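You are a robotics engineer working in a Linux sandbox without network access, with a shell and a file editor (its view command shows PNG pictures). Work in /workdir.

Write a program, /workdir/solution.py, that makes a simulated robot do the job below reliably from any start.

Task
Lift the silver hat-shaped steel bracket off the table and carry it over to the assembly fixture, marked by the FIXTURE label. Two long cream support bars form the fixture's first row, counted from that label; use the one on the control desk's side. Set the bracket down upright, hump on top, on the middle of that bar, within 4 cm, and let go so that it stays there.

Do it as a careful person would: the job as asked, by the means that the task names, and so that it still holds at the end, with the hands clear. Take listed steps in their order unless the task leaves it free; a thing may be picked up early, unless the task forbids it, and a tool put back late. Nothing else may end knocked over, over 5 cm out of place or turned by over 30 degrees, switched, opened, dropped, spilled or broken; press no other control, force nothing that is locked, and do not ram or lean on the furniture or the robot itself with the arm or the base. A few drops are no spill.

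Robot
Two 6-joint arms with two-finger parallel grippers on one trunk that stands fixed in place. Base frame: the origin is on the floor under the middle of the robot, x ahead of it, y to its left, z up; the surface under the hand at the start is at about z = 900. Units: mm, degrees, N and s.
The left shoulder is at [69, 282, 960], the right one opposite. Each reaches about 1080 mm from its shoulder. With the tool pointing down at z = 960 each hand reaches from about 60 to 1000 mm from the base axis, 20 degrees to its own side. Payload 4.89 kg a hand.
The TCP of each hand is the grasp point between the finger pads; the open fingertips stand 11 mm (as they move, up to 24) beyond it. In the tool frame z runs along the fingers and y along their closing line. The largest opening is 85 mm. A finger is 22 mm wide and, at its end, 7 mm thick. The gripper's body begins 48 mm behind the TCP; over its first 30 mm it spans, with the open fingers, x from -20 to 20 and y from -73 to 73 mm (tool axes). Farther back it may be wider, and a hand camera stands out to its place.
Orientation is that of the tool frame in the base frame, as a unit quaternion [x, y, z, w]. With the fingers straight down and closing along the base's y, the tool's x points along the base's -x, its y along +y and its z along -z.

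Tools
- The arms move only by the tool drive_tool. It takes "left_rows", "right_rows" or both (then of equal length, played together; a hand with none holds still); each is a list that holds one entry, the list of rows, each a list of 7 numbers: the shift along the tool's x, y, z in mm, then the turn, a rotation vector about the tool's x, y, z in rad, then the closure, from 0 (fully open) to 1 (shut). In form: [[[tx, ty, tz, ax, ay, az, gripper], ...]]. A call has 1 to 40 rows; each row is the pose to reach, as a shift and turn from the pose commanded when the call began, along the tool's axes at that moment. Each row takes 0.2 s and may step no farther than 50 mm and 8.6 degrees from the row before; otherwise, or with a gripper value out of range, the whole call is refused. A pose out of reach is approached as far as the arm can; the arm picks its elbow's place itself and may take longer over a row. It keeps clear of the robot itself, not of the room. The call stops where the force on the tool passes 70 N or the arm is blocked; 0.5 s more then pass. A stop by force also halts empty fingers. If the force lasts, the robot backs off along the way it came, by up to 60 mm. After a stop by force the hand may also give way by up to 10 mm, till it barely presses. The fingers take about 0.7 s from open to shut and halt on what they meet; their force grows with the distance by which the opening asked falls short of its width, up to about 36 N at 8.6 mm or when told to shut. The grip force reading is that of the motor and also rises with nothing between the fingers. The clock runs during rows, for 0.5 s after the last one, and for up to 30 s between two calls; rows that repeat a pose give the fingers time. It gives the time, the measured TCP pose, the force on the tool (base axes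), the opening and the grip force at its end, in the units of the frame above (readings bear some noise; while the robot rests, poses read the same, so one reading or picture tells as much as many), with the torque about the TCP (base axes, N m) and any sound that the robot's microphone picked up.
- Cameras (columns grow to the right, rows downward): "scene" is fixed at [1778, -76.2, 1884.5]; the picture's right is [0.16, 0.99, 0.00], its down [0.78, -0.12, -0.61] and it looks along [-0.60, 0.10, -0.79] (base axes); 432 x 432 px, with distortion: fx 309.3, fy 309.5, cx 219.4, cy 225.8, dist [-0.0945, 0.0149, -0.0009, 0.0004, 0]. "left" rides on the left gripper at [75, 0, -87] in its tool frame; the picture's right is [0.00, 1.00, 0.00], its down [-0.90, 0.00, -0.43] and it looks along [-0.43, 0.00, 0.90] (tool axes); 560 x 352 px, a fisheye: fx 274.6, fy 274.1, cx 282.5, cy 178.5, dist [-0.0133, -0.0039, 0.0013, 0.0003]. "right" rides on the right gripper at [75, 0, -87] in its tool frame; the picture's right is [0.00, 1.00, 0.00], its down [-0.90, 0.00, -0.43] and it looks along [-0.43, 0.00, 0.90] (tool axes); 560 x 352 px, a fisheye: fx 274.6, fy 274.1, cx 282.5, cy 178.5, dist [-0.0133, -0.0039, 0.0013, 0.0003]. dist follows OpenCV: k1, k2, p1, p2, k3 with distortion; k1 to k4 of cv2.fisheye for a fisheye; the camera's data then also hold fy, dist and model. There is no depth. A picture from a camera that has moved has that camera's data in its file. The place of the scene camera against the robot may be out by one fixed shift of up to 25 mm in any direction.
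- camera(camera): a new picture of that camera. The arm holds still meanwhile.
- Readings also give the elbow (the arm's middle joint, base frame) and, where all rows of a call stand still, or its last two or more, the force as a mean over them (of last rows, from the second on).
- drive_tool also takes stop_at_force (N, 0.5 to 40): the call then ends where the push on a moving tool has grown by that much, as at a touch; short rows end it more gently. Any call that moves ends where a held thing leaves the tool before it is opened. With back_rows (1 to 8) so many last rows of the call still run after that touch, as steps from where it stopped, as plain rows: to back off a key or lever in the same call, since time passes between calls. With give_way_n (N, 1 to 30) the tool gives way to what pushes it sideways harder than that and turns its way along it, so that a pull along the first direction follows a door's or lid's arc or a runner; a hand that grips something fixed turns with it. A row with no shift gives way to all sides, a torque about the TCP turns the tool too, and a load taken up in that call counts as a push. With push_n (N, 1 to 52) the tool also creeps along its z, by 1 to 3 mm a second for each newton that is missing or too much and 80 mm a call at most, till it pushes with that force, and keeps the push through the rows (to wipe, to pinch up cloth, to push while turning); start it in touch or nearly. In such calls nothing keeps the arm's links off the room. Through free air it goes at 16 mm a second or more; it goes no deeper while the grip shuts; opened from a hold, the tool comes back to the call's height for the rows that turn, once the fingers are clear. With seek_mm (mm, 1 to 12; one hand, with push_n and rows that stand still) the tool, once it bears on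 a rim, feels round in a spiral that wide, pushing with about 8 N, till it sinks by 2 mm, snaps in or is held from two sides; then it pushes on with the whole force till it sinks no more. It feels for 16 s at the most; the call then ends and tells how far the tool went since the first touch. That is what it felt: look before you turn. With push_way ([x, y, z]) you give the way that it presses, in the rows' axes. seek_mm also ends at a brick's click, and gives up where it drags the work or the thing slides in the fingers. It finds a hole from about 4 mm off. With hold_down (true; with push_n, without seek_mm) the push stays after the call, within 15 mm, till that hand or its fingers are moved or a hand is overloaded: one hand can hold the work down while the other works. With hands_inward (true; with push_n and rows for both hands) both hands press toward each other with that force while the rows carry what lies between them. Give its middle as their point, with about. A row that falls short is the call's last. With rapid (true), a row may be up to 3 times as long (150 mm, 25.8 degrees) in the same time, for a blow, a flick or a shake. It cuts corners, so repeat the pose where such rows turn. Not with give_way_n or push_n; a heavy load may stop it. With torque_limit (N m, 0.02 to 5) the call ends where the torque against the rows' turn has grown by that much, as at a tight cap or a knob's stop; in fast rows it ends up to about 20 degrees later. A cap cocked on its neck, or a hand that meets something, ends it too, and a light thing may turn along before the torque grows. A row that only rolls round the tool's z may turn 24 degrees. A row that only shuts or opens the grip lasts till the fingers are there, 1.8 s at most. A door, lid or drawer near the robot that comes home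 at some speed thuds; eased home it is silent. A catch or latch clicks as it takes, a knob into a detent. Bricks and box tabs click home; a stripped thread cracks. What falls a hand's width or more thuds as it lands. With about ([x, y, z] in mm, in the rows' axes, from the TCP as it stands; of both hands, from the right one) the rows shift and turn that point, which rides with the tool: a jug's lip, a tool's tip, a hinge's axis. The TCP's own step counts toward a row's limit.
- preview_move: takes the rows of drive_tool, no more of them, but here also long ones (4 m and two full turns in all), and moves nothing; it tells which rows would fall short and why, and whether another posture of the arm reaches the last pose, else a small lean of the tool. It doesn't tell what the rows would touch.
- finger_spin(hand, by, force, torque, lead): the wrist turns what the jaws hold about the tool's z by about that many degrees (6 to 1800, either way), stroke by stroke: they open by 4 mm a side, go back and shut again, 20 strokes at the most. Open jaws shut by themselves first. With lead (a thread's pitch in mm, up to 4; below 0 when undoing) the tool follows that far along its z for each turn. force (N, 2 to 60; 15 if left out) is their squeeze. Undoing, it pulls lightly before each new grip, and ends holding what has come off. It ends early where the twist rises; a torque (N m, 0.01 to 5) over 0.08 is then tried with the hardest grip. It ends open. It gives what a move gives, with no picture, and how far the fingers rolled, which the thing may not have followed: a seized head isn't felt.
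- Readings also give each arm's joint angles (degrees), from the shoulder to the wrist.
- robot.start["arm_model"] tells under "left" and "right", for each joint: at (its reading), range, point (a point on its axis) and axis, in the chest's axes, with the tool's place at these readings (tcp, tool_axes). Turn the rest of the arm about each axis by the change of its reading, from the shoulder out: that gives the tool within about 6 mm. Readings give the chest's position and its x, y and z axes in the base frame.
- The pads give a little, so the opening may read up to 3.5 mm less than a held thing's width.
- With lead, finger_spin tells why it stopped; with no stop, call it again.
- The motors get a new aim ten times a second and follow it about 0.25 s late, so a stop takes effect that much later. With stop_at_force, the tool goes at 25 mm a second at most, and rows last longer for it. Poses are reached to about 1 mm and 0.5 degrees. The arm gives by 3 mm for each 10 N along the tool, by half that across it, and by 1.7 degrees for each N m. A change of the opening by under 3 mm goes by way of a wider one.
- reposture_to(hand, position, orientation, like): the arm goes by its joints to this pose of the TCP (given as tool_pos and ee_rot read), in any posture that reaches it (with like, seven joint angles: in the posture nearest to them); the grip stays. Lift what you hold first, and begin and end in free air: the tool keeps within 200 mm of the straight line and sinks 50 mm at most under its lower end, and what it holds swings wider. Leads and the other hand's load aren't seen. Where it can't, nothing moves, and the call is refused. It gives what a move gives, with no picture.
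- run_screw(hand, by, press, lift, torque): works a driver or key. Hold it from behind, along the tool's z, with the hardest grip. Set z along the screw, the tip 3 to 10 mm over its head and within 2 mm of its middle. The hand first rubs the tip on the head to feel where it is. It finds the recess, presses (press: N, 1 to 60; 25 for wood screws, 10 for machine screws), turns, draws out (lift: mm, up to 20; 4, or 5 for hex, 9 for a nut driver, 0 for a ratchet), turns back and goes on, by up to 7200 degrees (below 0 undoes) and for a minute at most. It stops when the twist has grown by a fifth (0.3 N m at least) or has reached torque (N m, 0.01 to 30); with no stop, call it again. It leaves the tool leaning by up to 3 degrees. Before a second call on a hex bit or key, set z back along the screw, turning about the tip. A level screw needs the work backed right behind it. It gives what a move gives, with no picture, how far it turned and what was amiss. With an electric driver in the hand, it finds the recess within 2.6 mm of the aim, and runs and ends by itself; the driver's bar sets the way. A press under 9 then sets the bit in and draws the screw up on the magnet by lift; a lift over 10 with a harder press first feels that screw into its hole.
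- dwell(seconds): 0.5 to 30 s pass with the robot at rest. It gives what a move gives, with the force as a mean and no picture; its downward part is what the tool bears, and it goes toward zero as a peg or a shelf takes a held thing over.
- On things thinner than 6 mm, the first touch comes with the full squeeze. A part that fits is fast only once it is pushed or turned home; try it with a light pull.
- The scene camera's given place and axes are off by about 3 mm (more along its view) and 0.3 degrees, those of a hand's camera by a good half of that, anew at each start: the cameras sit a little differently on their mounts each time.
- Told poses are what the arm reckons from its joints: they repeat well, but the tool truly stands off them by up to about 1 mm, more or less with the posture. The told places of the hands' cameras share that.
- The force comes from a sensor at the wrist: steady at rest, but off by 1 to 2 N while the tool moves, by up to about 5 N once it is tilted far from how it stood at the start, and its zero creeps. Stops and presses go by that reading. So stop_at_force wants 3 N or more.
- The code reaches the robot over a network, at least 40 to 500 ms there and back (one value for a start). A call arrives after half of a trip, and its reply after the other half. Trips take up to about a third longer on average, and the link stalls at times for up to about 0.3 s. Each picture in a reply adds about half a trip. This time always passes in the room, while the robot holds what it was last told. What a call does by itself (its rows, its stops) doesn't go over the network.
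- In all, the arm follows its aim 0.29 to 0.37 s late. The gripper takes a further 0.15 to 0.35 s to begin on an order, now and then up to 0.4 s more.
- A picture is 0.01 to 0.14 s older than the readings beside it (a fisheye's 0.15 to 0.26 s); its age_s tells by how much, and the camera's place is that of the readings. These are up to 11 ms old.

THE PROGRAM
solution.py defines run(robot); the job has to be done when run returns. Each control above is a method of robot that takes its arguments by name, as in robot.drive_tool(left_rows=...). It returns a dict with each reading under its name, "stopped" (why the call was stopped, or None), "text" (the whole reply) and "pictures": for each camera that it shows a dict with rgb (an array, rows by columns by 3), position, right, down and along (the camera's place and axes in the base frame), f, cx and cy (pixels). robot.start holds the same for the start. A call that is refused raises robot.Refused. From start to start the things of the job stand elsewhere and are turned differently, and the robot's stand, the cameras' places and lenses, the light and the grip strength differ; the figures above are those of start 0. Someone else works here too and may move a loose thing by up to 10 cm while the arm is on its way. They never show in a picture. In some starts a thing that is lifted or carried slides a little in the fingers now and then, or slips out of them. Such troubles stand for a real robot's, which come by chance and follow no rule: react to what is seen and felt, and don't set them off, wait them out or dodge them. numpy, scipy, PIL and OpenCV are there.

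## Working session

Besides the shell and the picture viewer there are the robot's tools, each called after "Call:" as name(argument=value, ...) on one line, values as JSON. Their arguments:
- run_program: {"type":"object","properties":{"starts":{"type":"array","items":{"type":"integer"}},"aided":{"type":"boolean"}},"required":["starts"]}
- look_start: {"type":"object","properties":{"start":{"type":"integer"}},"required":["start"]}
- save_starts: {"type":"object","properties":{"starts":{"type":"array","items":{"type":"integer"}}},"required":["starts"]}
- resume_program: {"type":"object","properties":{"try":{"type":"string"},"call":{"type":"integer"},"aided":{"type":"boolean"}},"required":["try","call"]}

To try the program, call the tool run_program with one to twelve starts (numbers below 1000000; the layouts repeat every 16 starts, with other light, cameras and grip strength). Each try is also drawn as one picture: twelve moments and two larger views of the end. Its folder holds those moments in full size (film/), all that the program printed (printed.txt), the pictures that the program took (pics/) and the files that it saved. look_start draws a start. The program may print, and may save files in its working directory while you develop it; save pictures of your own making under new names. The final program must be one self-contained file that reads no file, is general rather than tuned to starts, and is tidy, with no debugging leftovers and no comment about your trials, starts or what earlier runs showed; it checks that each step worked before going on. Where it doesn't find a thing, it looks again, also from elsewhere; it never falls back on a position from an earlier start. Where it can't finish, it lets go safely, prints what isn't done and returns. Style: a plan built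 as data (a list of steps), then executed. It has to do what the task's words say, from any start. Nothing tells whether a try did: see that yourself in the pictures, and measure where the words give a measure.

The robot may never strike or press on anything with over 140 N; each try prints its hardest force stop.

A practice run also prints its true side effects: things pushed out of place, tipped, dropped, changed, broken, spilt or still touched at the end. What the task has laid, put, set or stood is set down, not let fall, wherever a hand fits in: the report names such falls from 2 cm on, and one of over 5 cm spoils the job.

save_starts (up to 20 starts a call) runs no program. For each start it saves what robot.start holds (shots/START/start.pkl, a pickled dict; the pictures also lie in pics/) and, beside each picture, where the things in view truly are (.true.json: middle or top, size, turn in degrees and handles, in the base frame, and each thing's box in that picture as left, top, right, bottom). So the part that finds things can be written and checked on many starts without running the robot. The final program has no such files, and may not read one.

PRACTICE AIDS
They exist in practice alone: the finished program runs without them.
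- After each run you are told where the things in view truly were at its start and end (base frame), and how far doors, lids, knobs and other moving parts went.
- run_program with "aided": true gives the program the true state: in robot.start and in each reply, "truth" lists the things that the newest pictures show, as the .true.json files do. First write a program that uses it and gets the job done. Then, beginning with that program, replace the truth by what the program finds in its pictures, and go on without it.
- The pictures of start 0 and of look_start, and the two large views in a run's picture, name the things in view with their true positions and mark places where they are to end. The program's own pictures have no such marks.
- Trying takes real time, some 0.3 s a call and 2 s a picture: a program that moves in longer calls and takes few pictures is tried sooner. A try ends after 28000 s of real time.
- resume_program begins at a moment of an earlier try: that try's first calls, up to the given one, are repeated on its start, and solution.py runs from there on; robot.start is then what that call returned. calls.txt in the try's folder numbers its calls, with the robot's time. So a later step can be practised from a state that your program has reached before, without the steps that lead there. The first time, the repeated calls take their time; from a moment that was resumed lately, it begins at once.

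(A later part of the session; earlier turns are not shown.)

```bash
cd /workdir && ls && wc -l src/*.py && cat src/a_vision.py src/b_shapes.py
```

```text
a.png
b.png
build.py
cam.py
data.py
dev.py
dump.py
explore2.py
harness.py
m_left.png
m_right.png
m_scene.png
mont.py
pics
runs
shots
solution.py
src
start0
stress.py
summ.py
t_br.py
t_cal.py
t_mask.py
t_mv.py
t_obs.py
t_st.py
t_view.py
  176 src/a_vision.py
  121 src/b_shapes.py
  113 src/c_find.py
  108 src/d_room.py
   97 src/e_arm.py
   70 src/f_moves.py
  269 src/g_job.py
  954 total
from collections import namedtuple

import cv2
import numpy as np
from scipy import ndimage
from scipy.spatial.transform import Rotation, Slerp

TABLE = 900.0
OPEN = 85.0
HOVER = 95.0
CARRY_MARGIN = 22.0
LAST_STRETCH = 12.0
UP = np.array([0.0, 0.0, 1.0])


# ---------------------------------------------------------------- frames

def turn(axis, degrees):
    return Rotation.from_euler(axis, degrees, degrees=True).as_matrix()


def angle_between(a, b):
    return np.degrees(np.arccos(np.clip(a @ b, -1.0, 1.0)))


class Pose(namedtuple("Pose", "p R")):
    """A place and an orientation."""

    def __matmul__(self, other):
        return Pose(self.p + self.R @ other.p, self.R @ other.R)

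    def inverse(self):
        return Pose(-self.R.T @ self.p, self.R.T)

    def of(self, points):
        return self.p + np.asarray(points, float) @ self.R.T

    def moved(self, shift):
        return Pose(self.p + shift, self.R)

    def back(self, distance):
        """Drawn back along its own z."""
        return self.moved(-distance * self.R[:, 2])

    @property
    def yaw(self):
        return np.degrees(np.arctan2(self.R[1, 0], self.R[0, 0]))


def heading(orientation):
    """The tool's turn about the vertical, within the range that the wrist covers."""
    return (np.degrees(np.arctan2(-orientation[0, 1], orientation[1, 1])) + 215.0) % 360.0 - 215.0


def blend(start, goal, shares):
    """Orientations on the way from start to goal, turning the way that keeps the wrist in its range."""
    twist = heading(goal) - heading(start)
    tilt = Rotation.from_matrix(turn("z", -twist) @ goal @ start.T).as_rotvec()
    return turn("z", twist * shares) @ Rotation.from_rotvec(np.outer(shares, tilt)).as_matrix() @ start


def swing(a, b):
    """The angle between two orientations."""
    return np.degrees(Rotation.from_matrix(a.T @ b).magnitude())


def pose_at(place, orientation=np.eye(3)):
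    return Pose(np.array(place, float), orientation)


def tool_down(place, yaw=0.0, lean=0.0):
    """The tool pointing down; at yaw 0 its camera is on the robot's side, and lean raises its gaze."""
    return pose_at(place, turn("z", yaw) @ turn("y", 180.0 - lean))


def fingertip(gap):
    """How far the fingertips stand beyond the TCP."""
    return np.interp(gap, [0.0, 44.0, 66.0, 85.0], [24.5, 22.5, 18.0, 11.0])


# ---------------------------------------------------------------- pictures

def edge_field(rgb, blur):
    """Edge direction as a doubled angle: near 1 long on any crisp edge of light or tint, near 0 on shading and grain."""
    rgb = np.sqrt(rgb + 10.0)
    light = cv2.GaussianBlur(rgb.mean(axis=2), (0, 0), blur) * (10.0 * blur)
    tint = cv2.GaussianBlur(rgb[..., 1] - rgb[..., 0], (0, 0), 1.4 * blur) * (30.0 * blur)
    xx = yy = xy = 0.0
    for channel in (light, tint):
        gx, gy = (cv2.Sobel(channel, cv2.CV_32F, *d, scale=0.125) for d in ((1, 0), (0, 1)))
        xx, yy, xy = xx + gx * gx, yy + gy * gy, xy + gx * gy
    around = cv2.GaussianBlur(xx + yy, (0, 0), 4.0 * blur)
    field = 1.9 * np.dstack([xx - yy, 2.0 * xy]) / (xx + yy + 2.0 * around + 1.0)[..., None]
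    return field - cv2.GaussianBlur(field, (0, 0), 10.0 * blur)


def gripper_outline(gap):
    """Convex parts of the gripper that its own camera sees, as corner points in the tool frame."""
    tip, inner = fingertip(gap) + 1.0, gap / 2.0 - 1.0
    finger = ((inner, tip), (inner + 10, tip), (inner, tip - 42), (inner + 18, tip - 30))
    knuckle = ((inner, tip - 36), (inner + 26, tip - 40), (70, -65), (15, -65))
    palm = [(x, y, -60) for x in (-5, 30) for y in (-45, 0, 45)]
    return [palm] + [[(x, side * y, z) for x in (-14, 14) for y, z in part] for part in (finger, knuckle) for side in (-1, 1)]


class View:
    """A hand camera's picture, with the gripper's own outline masked."""

    def __init__(self, picture, tool, gap):
        self.picture, self.tool = picture, tool
        self.eye = np.array(picture["position"], float)
        self.axes = np.array([picture[k] for k in ("right", "down", "along")], float)
        self.rgb = picture["rgb"].astype(np.float32)
        rows, columns = np.indices(self.rgb.shape[:2])
        valid = (np.hypot(columns - picture["cx"], rows - picture["cy"]) < picture["f"]).astype(np.uint8)
        valid[:3] = valid[-3:] = valid[:, :3] = valid[:, -3:] = 0
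        for part in gripper_outline(gap):
            cv2.fillConvexPoly(valid, cv2.convexHull(self.project(tool.of(part)).astype(np.int32)), 0)
        self.valid = valid.astype(np.float32)
        self.fields = {}

    def project(self, points):
        x, y, z = np.moveaxis(((points - self.eye) @ self.axes.T).astype(np.float32), -1, 0)
        off_axis = np.maximum(np.hypot(x, y), 1e-6)
        angle = np.arctan2(off_axis, z)
        scale = angle * np.polyval(np.float32([*self.picture["dist"][3::-1], 1.0]), angle * angle) / off_axis
        return np.stack([self.picture["cx"] + self.picture["f"] * x * scale,
                         self.picture["cy"] + self.picture["fy"] * y * scale], axis=-1).astype(np.float32)

    def scale_at(self, place):
        """Pixels per millimetre."""
        return self.picture["f"] / np.linalg.norm(place - self.eye)

    def edges(self, place, width):
        """The edge field and the mask, for edges about width mm wide at this place."""
        blur = max(1.0, round(2.0 * width * self.scale_at(place)) / 2.0)
        if blur not in self.fields:
            self.fields[blur] = np.dstack([edge_field(self.rgb, blur) * self.valid[..., None], self.valid])
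        return self.fields[blur]

    def colours(self, points):
        """The colours at those of the points that the picture shows."""
        pixels = self.project(points)[None]
        return sample(self.rgb, pixels)[0][sample(self.valid, pixels)[0] > 0.99]

    def plan_view(self, grid, z):
        """The picture and its mask as they would lie on the level plane at height z."""
        pixels = self.project(grid.points(z))
        blur = max(0.3, 0.4 * grid.step * self.scale_at(np.append(grid.middle, z)))
        valid = cv2.erode(sample(self.valid, pixels), np.ones((5, 5))) > 0.99
        return sample(cv2.GaussianBlur(self.rgb, (0, 0), blur), pixels), valid


def sample(image, pixels):
    return cv2.remap(image, pixels, None, cv2.INTER_LINEAR)


class Grid:
    """A level raster; rows run along x and columns along y."""

    def __init__(self, middle, reach, step=2.5):
        self.middle, self.step = np.array(middle[:2], float), step
        self.xs, self.ys = (m + np.arange(-r, r + step / 2, step) for m, r in zip(self.middle, np.broadcast_to(reach, 2)))
        self.shape = (len(self.xs), len(self.ys))

    def points(self, z):
        x, y = np.meshgrid(self.xs, self.ys, indexing="ij")
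        return np.dstack([x, y, np.full_like(x, z)])

    def place(self, index, z):
        return np.array([self.xs[index[0]], self.ys[index[1]], z])

    def peaks(self, score, apart, count):
        """Indices of the highest local maxima."""
        top = np.argwhere((score == ndimage.maximum_filter(score, int(apart / self.step) | 1)) & (score > 0))
        return [tuple(i) for i in top[np.argsort(-score[tuple(top.T)])[:count]]]


# ---------------------------------------------------------------- outlines

class Outline:
    """Points along the straight edges of a shape, each with its edge's direction."""

    def __init__(self, edges):
        points, ways = [], []
        for a, b in np.array(edges, float):
            length = np.linalg.norm(b - a)
            count = round(length / 4.0)
            points += [a + (b - a) * (i + 0.5) / count for i in range(count)]
            ways += [(b - a) / length] * count
        self.points, self.ways = np.array(points), np.array(ways)

    def seen_from(self, eye):
        return np.ones(len(self.points), bool)

    def support(self, views, places, turns, width=1.0):
        """For poses near each other: how well the pictures bear out both the long and the cross edges (1 at best)."""
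        agreed, weight = np.zeros((len(places), 2)), np.zeros(2)
        for view in views:
            seen = self.seen_from(turns[0].T @ (view.eye - places[0]))
            points = places[:, None] + self.points[seen] @ turns.transpose(0, 2, 1)
            pixels = view.project(points)
            du, dv = np.moveaxis(view.project(points + self.ways[seen] @ turns.transpose(0, 2, 1)) - pixels, -1, 0)
            cos2, sin2, valid = np.moveaxis(sample(view.edges(places[0], width), pixels), -1, 0)
            lengthwise = np.abs(self.ways[seen, 0]) > 0.9
            shares = np.column_stack([lengthwise, ~lengthwise]) * np.hypot(du[0], dv[0])[:, None] / view.scale_at(places[0])
            agreed += ((cos2 * (dv * dv - du * du) - sin2 * 2.0 * du * dv) / (du * du + dv * dv + 1e-9)) @ shares
            weight += valid[0] @ shares
        weakest = (agreed / np.maximum(weight, 12.0)).min(axis=1)
        return (agreed.sum(axis=1) / max(weight.sum(), 0.55 * len(self.points)) + weakest) / 2.0

    def fit(self, views, pose, spread):
        """Climb to the best pose nearby; spread is the search width along x, y, z (mm) and about them (degrees)."""
        spread = np.array(spread, float)
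        scatter = np.random.default_rng(0)
        for shrink, width in ((1, 2), (1, 2), (0.7, 2), (0.5, 1), (0.4, 1), (0.3, 1), (0.2, 1), (0.1, 1)):
            steps = scatter.normal(size=(30 * np.count_nonzero(spread), 6)) * spread * shrink
            steps[0] = 0.0
            places = pose.p + steps[:, :3]
            turns = Rotation.from_rotvec(steps[:, 3:], degrees=True).as_matrix() @ pose.R
            scores = self.support(views, places, turns, width)
            best = np.argmax(scores)
            pose = Pose(places[best], turns[best])
        return pose, scores[best]

    def level_matches(self, rest, fields, grid, yaws):
        """Slide the level edges of the resting shape over the planes' edge fields; the best score and yaw at each place."""
        points, ways = rest.of(self.points), self.ways @ rest.R.T
        level = np.abs(ways[:, 2]) < 0.1
        half = int(np.linalg.norm(points[:, :2], axis=1).max() / grid.step) + 2
        scores = []
        for yaw in yaws:
            cells = np.rint(points @ turn("z", yaw).T / grid.step).astype(int) + half
            doubled = 2.0 * (np.arctan2(ways[:, 1], ways[:, 0]) + np.radians(yaw))
            score = 0.0
            for height, field in fields.items():
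                on = level & (np.abs(points[:, 2] - height) < 3.0)
                for channel, weights in enumerate((np.cos(doubled), -np.sin(doubled)) if on.any() else ()):
                    kernel = np.zeros((2 * half + 1, 2 * half + 1), np.float32)
                    np.add.at(kernel, (cells[on, 0], cells[on, 1]), weights[on] / level.sum())
                    score = score + cv2.filter2D(field[..., channel], -1, kernel, borderType=cv2.BORDER_CONSTANT)
            scores.append(score)
        return np.max(scores, axis=0), np.array(yaws)[np.argmax(scores, axis=0)]


class Hat(Outline):
    """The bracket: x along it, y across it, z toward the hump's top, origin in the middle of its box."""

    LENGTH, WIDTH, HEIGHT = 90.0, 44.0, 22.0
    PROFILE = np.array([(-45, -8.8), (-26.3, -8.8), (-20.8, 10.3), (20.8, 10.3), (26.3, -8.8), (45, -8.8)])

    def __init__(self):
        rims = [[(x, y, z) for x, z in self.PROFILE] for y in (-self.WIDTH / 2.0, self.WIDTH / 2.0)]
        super().__init__([pair for rim in rims for pair in zip(rim, rim[1:])] + list(zip(*rims)))
        self.corners = np.concatenate(rims)
        self.faces = np.array([np.insert(a + (b - a) * share, 1, y) for a, b in zip(self.PROFILE, self.PROFILE[1:])
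                               for share in (0.25, 0.75) for y in (-16, -10, 10, 16)])

    def hidden(self, points, eye):
        """Which points the sheet itself hides from the eye."""
        rays = eye - points
        hidden = np.zeros(len(points), bool)
        for a, b in zip(self.PROFILE, self.PROFILE[1:]):
            normal = np.array([a[1] - b[1], b[0] - a[0]])
            share = (a - points[:, ::2]) @ normal / (rays[:, ::2] @ normal + 1e-9)
            hits = points + share[:, None] * rays
            along = (hits[:, ::2] - a) @ (b - a) / ((b - a) @ (b - a))
            hidden |= ((share * np.linalg.norm(rays, axis=1) > 2.0) & (np.abs(hits[:, 1]) < self.WIDTH / 2.0)
                       & (along > 0.0) & (along < 1.0))
        return hidden

    def seen_from(self, eye):
        return ~self.hidden(self.points, eye)

    def overlap(self, a, b):
        """Whether two brackets at these poses would claim the same space."""
        inside = np.abs((a.inverse() @ b).of(self.faces)) < (self.LENGTH / 2.0, self.WIDTH / 2.0, self.WIDTH / 2.0)
        return inside.all(axis=1).any()

    def height(self, orientation):
        """How far the origin lies above the lowest corner."""
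        return 1.5 - (self.corners @ orientation.T)[:, 2].min()


def rectangle(length, width):
    corners = [(x * length / 2.0, y * width / 2.0, 0.0) for x, y in ((-1, -1), (1, -1), (1, 1), (-1, 1))]
    return Outline(list(zip(corners, corners[1:] + corners[:1])))


HAT = Hat()
BAR_TOP = rectangle(112.0, 29.0)
BAR_HEIGHT = 75.0
RESTS = {"upright": pose_at((0, 0, Hat.HEIGHT / 2.0)),
         "upside down": pose_at((0, 0, Hat.HEIGHT / 2.0), turn("x", 180.0)),
         "on its side": pose_at((0, 0, Hat.WIDTH / 2.0), turn("x", 90.0))}
LEVEL_SPREAD = (2.5, 2.5, 1.0, 0.0, 0.0, 2.5)
FREE_SPREAD = (2.5, 2.5, 2.5, 3.0, 3.0, 3.0)
```

```bash
cd /workdir && cat src/c_find.py src/d_room.py
```

```text
# ---------------------------------------------------------------- finding things

Sighting = namedtuple("Sighting", "pose score shade")


def level_edges(views, grid, z):
    """The edge fields of all views on one level plane, averaged."""
    total, count = np.zeros((*grid.shape, 2), np.float32), np.zeros(grid.shape, np.float32)
    for view in views:
        rgb, valid = view.plan_view(grid, z)
        total += edge_field(rgb, 0.8) * valid[..., None]
        count += valid
    return total / np.sqrt(np.maximum(count, 1.0) * len(views))[..., None]


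def strongest_apart(sightings, overlap):
    """The clearest sightings first, without those that overlap a clearer one."""
    kept = []
    for sighting in sorted(sightings, key=lambda s: -s.score):
        if not any(overlap(sighting.pose, other.pose) for other in kept):
            kept.append(sighting)
    return kept


def shade_of(views, faces_in, place):
    """Brightness of a thing's faces against the table around it, in the view where it is darkest."""
    ring = np.array([(place[0] + 70.0 * np.cos(a), place[1] + 70.0 * np.sin(a), TABLE) for a in np.linspace(0.0, 6.0, 24)])
    ratios = []
    for view in views:
        own, table = view.colours(faces_in(view)).mean(axis=1), view.colours(ring).mean(axis=1)
        if min(len(own), len(table)) >= 6:
            ratios.append(np.percentile(own, 60) / np.percentile(table, 70))
    return min(ratios, default=0.0)


def sight_bracket(views, guess, spread):
    pose, score = HAT.fit(views, guess, spread)
    faces_in = lambda view: pose.of(HAT.faces[~HAT.hidden(HAT.faces, pose.inverse().of(view.eye))])
    return Sighting(pose, score, shade_of(views, faces_in, pose.p))


def resting_brackets(views, grid, rests, level=TABLE, allowed=True):
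    """Hat shapes that rest on a level in one of the given ways."""
    fields = {height: level_edges(views, grid, level + height) for height in (1.0, Hat.HEIGHT - 1.0, Hat.WIDTH)}
    found = []
    for name in rests:
        score, yaw = HAT.level_matches(RESTS[name], fields, grid, range(0, 360 if name == "on its side" else 180, 5))
        for index in grid.peaks(score * allowed, 16.0, 12):
            guess = Pose(grid.place(index, level), turn("z", yaw[index])) @ RESTS[name]
            found.append(sight_bracket(views, guess, LEVEL_SPREAD if level == TABLE else FREE_SPREAD))
    return found


def find_bars(views, grid):
    """The tops of the long cream support bars."""
    fields = {0.0: level_edges(views, grid, TABLE + BAR_HEIGHT)}
    score, yaw = BAR_TOP.level_matches(pose_at((0, 0, 0)), fields, grid, range(0, 180, 5))
    found = []
    for index in grid.peaks(score, 20.0, 24):
        guess = Pose(grid.place(index, TABLE + BAR_HEIGHT), turn("z", yaw[index]))
        pose, support = BAR_TOP.fit(views, guess, (3, 3, 1, 3, 0, 2))
        found.append(Sighting(pose, support, shade_of(views, lambda view: pose.of(BAR_TOP.points * 0.6), pose.p)))
    bright = [bar for bar in found if bar.score > 0.45 and bar.shade > 0.8]
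    return [bar.pose for bar in strongest_apart(bright, lambda a, b: np.linalg.norm(a.p - b.p) < 60.0)]


def find_label(views, grid):
    """Where the word FIXTURE lies on the table, or None."""
    word = np.full((160, 560), 255, np.uint8)
    cv2.putText(word, "FIXTURE", (20, 125), cv2.FONT_HERSHEY_SIMPLEX, 4.2, 0, 16)
    left, top, width, height = cv2.boundingRect(255 - word)
    word = cv2.resize(word[top:top + height, left:left + width], (round(104 / grid.step), round(19 / grid.step)),
                      interpolation=cv2.INTER_AREA)
    word = cv2.GaussianBlur(np.pad(word[::-1, ::-1], 3, constant_values=255).astype(np.float32), (0, 0), 0.7)
    best, place = 0.6, None
    for view in views:
        rgb, valid = view.plan_view(grid, TABLE)
        match = cv2.matchTemplate(rgb.mean(axis=2), word, cv2.TM_CCOEFF_NORMED)
        match *= cv2.matchTemplate(valid.astype(np.float32), np.ones_like(word) / word.size, cv2.TM_CCORR) > 0.9
        index = np.unravel_index(np.argmax(match), match.shape)
        if match[index] > best:
            best, place = match[index], grid.place(np.add(index, np.array(word.shape) // 2), TABLE)
    return place


def find_desk(views, grid):
    """Where the control desk's red-on-yellow switches are, or None."""
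    score, window = np.zeros(grid.shape, np.float32), (round(60 / grid.step),) * 2
    for view in views:
        rgb, valid = view.plan_view(grid, TABLE + 80.0)
        r, g, b = np.moveaxis(rgb, -1, 0)
        red, yellow = valid & (r > 1.6 * g + 15) & (r > 1.6 * b + 15), valid & (np.minimum(r, g) > 1.3 * b + 15)
        score = np.maximum(score, np.minimum(*(cv2.blur(mask.astype(np.float32), window) for mask in (red, yellow))))
    index = np.unravel_index(np.argmax(score), score.shape)
    return grid.place(index, TABLE) if score[index] > 0.05 else None


def find_station(views):
    """The station, from its label, its first row of bars and its desk; None unless all of them show."""
    label = find_label(views, Grid((500, 100), (280, 450), 1.5))
    desk = find_desk(views, Grid((650, 0), (300, 700), 4.0))
    bars = find_bars(views, Grid((850, 100), (350, 520)))
    if label is None or desk is None or len(bars) < 2:
        return None
    first_row = sorted(bars, key=lambda bar: np.linalg.norm(bar.p - label))[:2]
    target, other = sorted(first_row, key=lambda bar: np.linalg.norm(bar.p - desk))
    along = other.p - target.p
    station = Station(target.p, np.degrees(np.arctan2(-along[0], along[1])))
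    ahead, aside, _ = station.frame.inverse().of(label)
    row_faces_label = -330.0 < ahead < -200.0 and abs(aside - np.linalg.norm(along) / 2.0) < 40.0
    return station if row_faces_label else None


# ---------------------------------------------------------------- room to move

# What stands around the bar, measured from its middle: x away from the label, y toward the row's other bar.
#             x from, to    y from, to   height
FURNITURE = {
    "desk":        (-285, -40, -560, -240, 79),
    "desk knobs":  (-262, -110, -560, -262, 112),
    "display":     (-95, -20, -560, -240, 190),
    "desk foot":   (-240, -210, -242, -215, 6),
    "sensor":      (-222, -192, -54, 14, 83),
    "sensor foot": (-240, -190, -48, 26, 45),
    "sensor lead": (-262, -210, -82, -25, 45),
    "post 1":      (-158, -124, -2, 32, 164),
    "post 1 foot": (-170, -112, -20, 50, 14),
    "post 2":      (-240, -206, 241, 275, 164),
    "post 2 foot": (-250, -196, 222, 294, 14),
    "post 3":      (-300, -250, 420, 470, 164),
    "rail":        (-68, 400, -12, 44, 16),
    "bar":         (-15, 15, -57, 57, 80),
    "cylinder":    (-12, 80, 60, 105, 48),
    "locator":     (-22, 22, 122, 174, 97),
    "far side":    (-170, 400, 255, 600, 110),
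    "clamp":       (-45, 45, -185, -115, 175),
    "clamp arm":   (-25, 25, -260, -135, 335),
    "hoses":       (55, 400, -200, 450, 70),
}
TABLE_EDGE = -550.0
LANES = (((-290, 130), (-110, 110)), ((-300, -160), (-120, -110)))


def hand_balls(gap, load=None):
    """The hand, and the bracket at its pose in the tool frame, as balls: x, y, z, radius."""
    tip, inner = fingertip(gap), gap / 2.0
    half = [(7, inner + 4, tip - 4, 4), (-7, inner + 4, tip - 4, 4), (4, inner + 6, tip - 18, 8), (-4, inner + 6, tip - 18, 8),
            (0, inner + 9, tip - 36, 13), (0, inner + 13, -36, 17), (0, inner + 11, -62, 21), (0, 15, -72, 24)]
    balls = half + [(x, -y, z, r) for x, y, z, r in half]
    balls += [(0, 0, -115, 45), (0, 0, -175, 45), (0, 0, -255, 100), (45, 0, -110, 25), (78, 0, -97, 25)]
    if load is not None:
        balls += [(*point, 1.0) for point in load.of(np.vstack([HAT.corners, HAT.faces[::3]]))]
    return np.array(balls, float)


class Station:
    """The fixture's frame, and where the hand can go among the things that stand there."""

    def __init__(self, bar_place, yaw):
        self.frame = pose_at((*bar_place[:2], TABLE), turn("z", yaw))
        self.boxes = dict(FURNITURE)

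    def keep_off(self, name, points):
        local = self.frame.inverse().of(points)
        low, high = local.min(axis=0), local.max(axis=0)
        self.boxes[name] = (low[0], high[0], low[1], high[1], high[2])

    def offsets(self, points, ignore=None):
        """For each point and box: the level distance to the box, and the height over its top."""
        boxes = np.array([box for name, box in self.boxes.items() if name != ignore], float)
        local = self.frame.inverse().of(points)[..., None, :]
        outside = np.maximum(np.maximum(boxes[:, 0:4:2] - local[..., :2], local[..., :2] - boxes[:, 1:4:2]), 0.0)
        return np.linalg.norm(outside, axis=-1), local[..., 2] - boxes[:, 4]

    def clearance(self, tool, balls, ignore=None):
        beside, above = self.offsets(tool.of(balls[:, :3]), ignore)
        return (np.where(beside > 0.0, np.hypot(beside, np.maximum(above, 0.0)), above) - balls[:, 3:]).min()

    def rise(self, tool, balls, margin):
        """How much higher the tool must be to keep the margin to the table and to everything on it."""
        centres, reach = tool.of(balls[:, :3]), balls[:, 3] + margin
        beside, above = self.offsets(centres)
        short = np.sqrt(np.maximum(reach[:, None] ** 2 - beside ** 2, 0.0)) - above
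        return max(short[beside < reach[:, None]].max(initial=0.0), (TABLE + reach - centres[:, 2]).max())

    def room(self, points, ignore=None):
        """The level distance from each point to the nearest thing or to the table's edge."""
        return np.minimum(self.offsets(points, ignore)[0].min(axis=-1), self.frame.inverse().of(points)[..., 0] - TABLE_EDGE)

    def open_spot(self):
        """The middle of the widest open patch of table in front of the label."""
        points = self.frame.of(Grid((-400, 150), (60, 90), 10.0).points(0.0).reshape(-1, 3))
        return points[np.argmax(self.room(points))]

    def route(self, start, goal, balls, margin, vias=(), low=False):
        """Legs from start to goal: straight up, across over all that is in the way, and straight down."""
        corners = np.array([start.p[:2], *(self.frame.of((*via, 0.0))[:2] for via in vias), goal.p[:2]])
        marks = np.cumsum([0.0, *(np.linalg.norm(np.diff(corners, axis=0), axis=1) + 1e-6)])
        span = max(marks[-1], 3.0 * abs(heading(goal.R) - heading(start.R)), 3.0 * swing(start.R, goal.R))
        shares = np.linspace(0.0, 1.0, int(span / 10.0) + 2)
        heights = start.p[2] + shares * (goal.p[2] - start.p[2])
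        if low:
            heights[1:-1] = heights.min()
        places = np.column_stack([*(np.interp(shares * marks[-1], marks, c) for c in corners.T), heights])
        turns = blend(start.R, goal.R, shares)
        needed = heights + [self.rise(Pose(*pose), balls, margin) for pose in zip(places, turns)]
        places[:, 2] = (needed - span * np.abs(shares[:, None] - shares)).max(axis=1)
        across = [Pose(*pose) for pose in zip(places, turns)]
        return [across[:1], across, [goal]]

    def carrying_route(self, start, goal, balls, margin):
        """The route that keeps a load lowest and longest over open table."""
        def cost(legs):
            places = np.array([pose.p for pose in legs[1]])
            weights = 1.0 + (places[1:, 2] - TABLE) / 60.0 + 5.0 * (self.room(places[1:]) < 45.0)
            return weights @ np.linalg.norm(np.diff(places, axis=0), axis=1)

        choices = [()] + [vias for lane in LANES for vias in (lane, lane[:1], lane[1:], lane[::-1])]
        return min((self.route(start, goal, balls, margin, vias, low=True) for vias in choices), key=cost)
```

```bash
cd /workdir && cat src/e_arm.py src/f_moves.py
```

```text
# ---------------------------------------------------------------- arms

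class Setback(Exception):
    """A step's check failed."""


class Arm:
    """One arm: moves along legs (lists of poses) and keeps its latest readings."""

    def __init__(self, robot, side):
        self.robot, self.side = robot, side
        self.base = np.add(robot.start["chest position"], robot.start["arm_model"][side]["point"][0])
        self.closure = 0.0
        self.note(robot.start)

    def note(self, reply):
        self.pose = pose_at(reply[self.side + "_tool_pos"], Rotation.from_quat(reply[self.side + "_ee_rot"]).as_matrix())
        self.gap = reply[self.side + "_finger_gap"]
        return reply["stopped"] if "stopped" in reply else None

    def rows(self, legs, stride=46.0):
        """Evenly spaced rows along each leg."""
        rows, here = [], self.pose
        for leg in legs:
            poses = [here, *leg]
            strides = [max(np.linalg.norm(b.p - a.p) / stride, swing(a.R, b.R) / 8.0) + 1e-6 for a, b in zip(poses, leg)]
            marks = np.cumsum([0.0, *strides])
            if marks[-1] < 0.05 and (rows or leg is not legs[-1]):
                continue
            at = np.linspace(0.0, marks[-1], int(np.ceil(marks[-1])) + 1)[1:]
            places = np.column_stack([np.interp(at, marks, c) for c in np.transpose([pose.p for pose in poses])])
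            turns = Slerp(marks, Rotation.from_matrix([pose.R for pose in poses]))(at)
            rows += [Pose(*pose) for pose in zip(places, turns.as_matrix())]
            here = leg[-1]
        return rows

    def encode(self, rows):
        steps = [self.pose.inverse() @ row for row in rows]
        return {self.side + "_rows": [[[*map(float, step.p), *map(float, Rotation.from_matrix(step.R).as_rotvec()), self.closure]
                                       for step in steps]]}

    def reaches(self, legs):
        """Whether the arm can follow the legs, without its shoulder housing swinging out over the table."""
        rows = self.rows(legs)
        ahead, aside, _ = np.transpose([row.back(242.0).p - self.base for row in rows])
        outward = np.arctan2(aside * np.sign(self.base[1]), ahead) + np.arcsin(134.0 / np.maximum(np.hypot(ahead, aside), 134.0))
        if np.degrees(outward.max()) > 14.0:
            return False
        return "would fall short" not in self.robot.preview_move(**self.encode(rows[::-len(rows) // 40][::-1]))["text"]

    def move(self, legs, stride=46.0):
        rows = self.rows(legs, stride)
        for first in range(0, len(rows), 40):
            self.arrived(self.robot.drive_tool(**self.encode(rows[first:first + 40])), rows[first:first + 40][-1])

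    def arrived(self, reply, goal):
        stopped = self.note(reply)
        if stopped or np.linalg.norm(self.pose.p - goal.p) > 6.0:
            raise Setback(stopped or f"the {self.side} hand fell short of its goal")

    def feel(self, goal, force):
        """Go slowly toward the goal; whether the hand met something on the way."""
        rows = self.rows([[goal]], max(4.0, np.linalg.norm(goal.p - self.pose.p) / 38.0))
        stopped = self.note(self.robot.drive_tool(**self.encode(rows), stop_at_force=force))
        if stopped and "force" not in stopped:
            raise Setback(stopped)
        return bool(stopped)

    def want_gap(self, gap):
        """Set the opening that the next move goes to."""
        self.closure = float(np.clip(1.0 - gap / OPEN, 0.0, 1.0))

    def set_gap(self, gap):
        self.want_gap(gap)
        self.note(self.robot.drive_tool(**self.encode([self.pose] * 3)))

    def wait(self, seconds):
        self.note(self.robot.dwell(seconds=seconds))

    def look(self):
        return View(self.robot.camera(camera=self.side)["pictures"][self.side], self.pose, self.gap)


def move_together(robot, goals):
    """Take each arm straight to its goal, all at once."""
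    rows = {arm: arm.rows([[goal]]) for arm, goal in goals.items()}
    count = max(map(len, rows.values()))
    call = {}
    for arm, own in rows.items():
        call.update(arm.encode(own + own[-1:] * (count - len(own))))
    reply = robot.drive_tool(**call)
    for arm in goals:
        arm.note(reply)
    for arm, goal in goals.items():
        arm.arrived(reply, goal)


# ---------------------------------------------------------------- choosing a move

Grasp = namedtuple("Grasp", "pose width opening cost")
Move = namedtuple("Move", "grasp goal normal onto_bar")

# Tool orientations (yaw, lean) for putting the bracket down on open table; the leaning ones keep the wrist high.
PUT_DOWN = ((-90, 0), (-90, -25), (-90, -50), (90, 0), (90, 25), (90, 45), (90, 60))


def all_grasps():
    """Ways to take the bracket, as tool poses in its frame: across its width, or by the hump's two walls."""
    grasps = []
    for flip in (turn("z", 0), turn("z", 180)):
        for spare, price in ((22.0, 0.0), (12.0, 12.0)):
            for lean in range(-180, 180, 15):
                for x, z in ((0.0, 10.3), *Hat.PROFILE[1:5]):
                    tool = pose_at((x, 0.0, z), flip @ turn("y", 180 - lean)).back(4.7)
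                    grasps.append(Grasp(tool, Hat.WIDTH, Hat.WIDTH + spare, price + abs(x) / 4.0))
            for lean in (-105, -90, -75, -60, 60, 75, 90, 105):
                tool = pose_at((0, 0, 0), turn("z", 90) @ flip @ turn("y", 180 - lean)).back(15.0)
                lowest = tool.of([(x, 0.0, z) for x in (-11, 11) for z in (-15.0, fingertip(48.0))])[:, 2].min()
                grasps.append(Grasp(tool.moved((-2.0 - lowest) * UP), 48.0, 52.0 + spare, price + 10.0))
    return grasps


GRASPS = all_grasps()


def fitting_grasps(station, bracket):
    """The grasps for which the hand has room, each lifted clear of the table and priced by how awkward it is."""
    for grasp in GRASPS:
        tool = bracket @ grasp.pose
        lean = angle_between(-tool.R[:, 2], UP)
        if lean > (65.0 if tool.R[1, 2] > 0.9 * np.linalg.norm(tool.R[:2, 2]) else 40.0):
            continue
        tips = tool.of([(x, y * grasp.width / 2.0, fingertip(grasp.width)) for x in (-11, 11) for y in (-1.3, 1.3)])
        lift = max(0.0, TABLE + 3.0 - tips[:, 2].min())
        tool = tool.moved(lift * UP)
        balls = hand_balls(grasp.opening)
        camera_height = tool.of(balls[-1, :3])[2] - balls[-1, 3] - TABLE
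        clearance = min(camera_height, *(station.clearance(tool.back(way), balls) for way in (0.0, 30.0, 60.0, HOVER)))
        if lift < 7.0 and clearance > 0.0:
            yield grasp._replace(pose=bracket.inverse() @ tool, cost=grasp.cost + lift + lean / 3.0 + 4.0 * max(0.0, 10.0 - clearance))


def possible_moves(station, bracket, bar):
    """Moves in order of merit: onto the bar, else upright onto open table, else laid ready there for turning over."""
    spot, ranked = station.open_spot(), []
    for grasp in fitting_grasps(station, bracket):
        held, start = grasp.pose.inverse(), heading((bracket @ grasp.pose).R)
        if held.R[2, 2] < -0.99 and abs(grasp.pose.p[0]) < 3.0:
            seats = (bar @ pose_at((0, 0, 0), turn("z", yaw)) @ RESTS["upright"] @ grasp.pose for yaw in (0, 180))
            goal = max(seats, key=lambda tool: tool.R[:, 0] @ station.frame.R[:, 1])
            ranked.append((grasp.cost + abs(heading(goal.R) - start) / 20.0, Move(grasp, goal, bar.R[:, 2], True)))
        for yaw, lean in PUT_DOWN:
            lying = tool_down(spot, yaw, lean).R @ held.R
            goal = Pose(spot + HAT.height(lying) * UP, lying) @ grasp.pose
            tilt = angle_between(lying[:, 2], UP)
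            if tilt < (66.0 if grasp.width == Hat.WIDTH else 46.0):
                merit = 200.0 + tilt / 2.0
            elif tilt > 160.0:
                merit = 400.0 + 180.0 - tilt
            else:
                continue
            if (goal.of(hand_balls(grasp.opening)[-1, :3])[2] > TABLE + 32.0
                    and goal.of([(x, 0.0, fingertip(grasp.width)) for x in (-11, 11)])[:, 2].min() > TABLE + 1.0):
                ranked.append((merit + grasp.cost + abs(lean) / 4.0 + abs(yaw - start) / 20.0, Move(grasp, goal, UP, False)))
    return [move for _, move in sorted(ranked, key=lambda pair: pair[0])]
```

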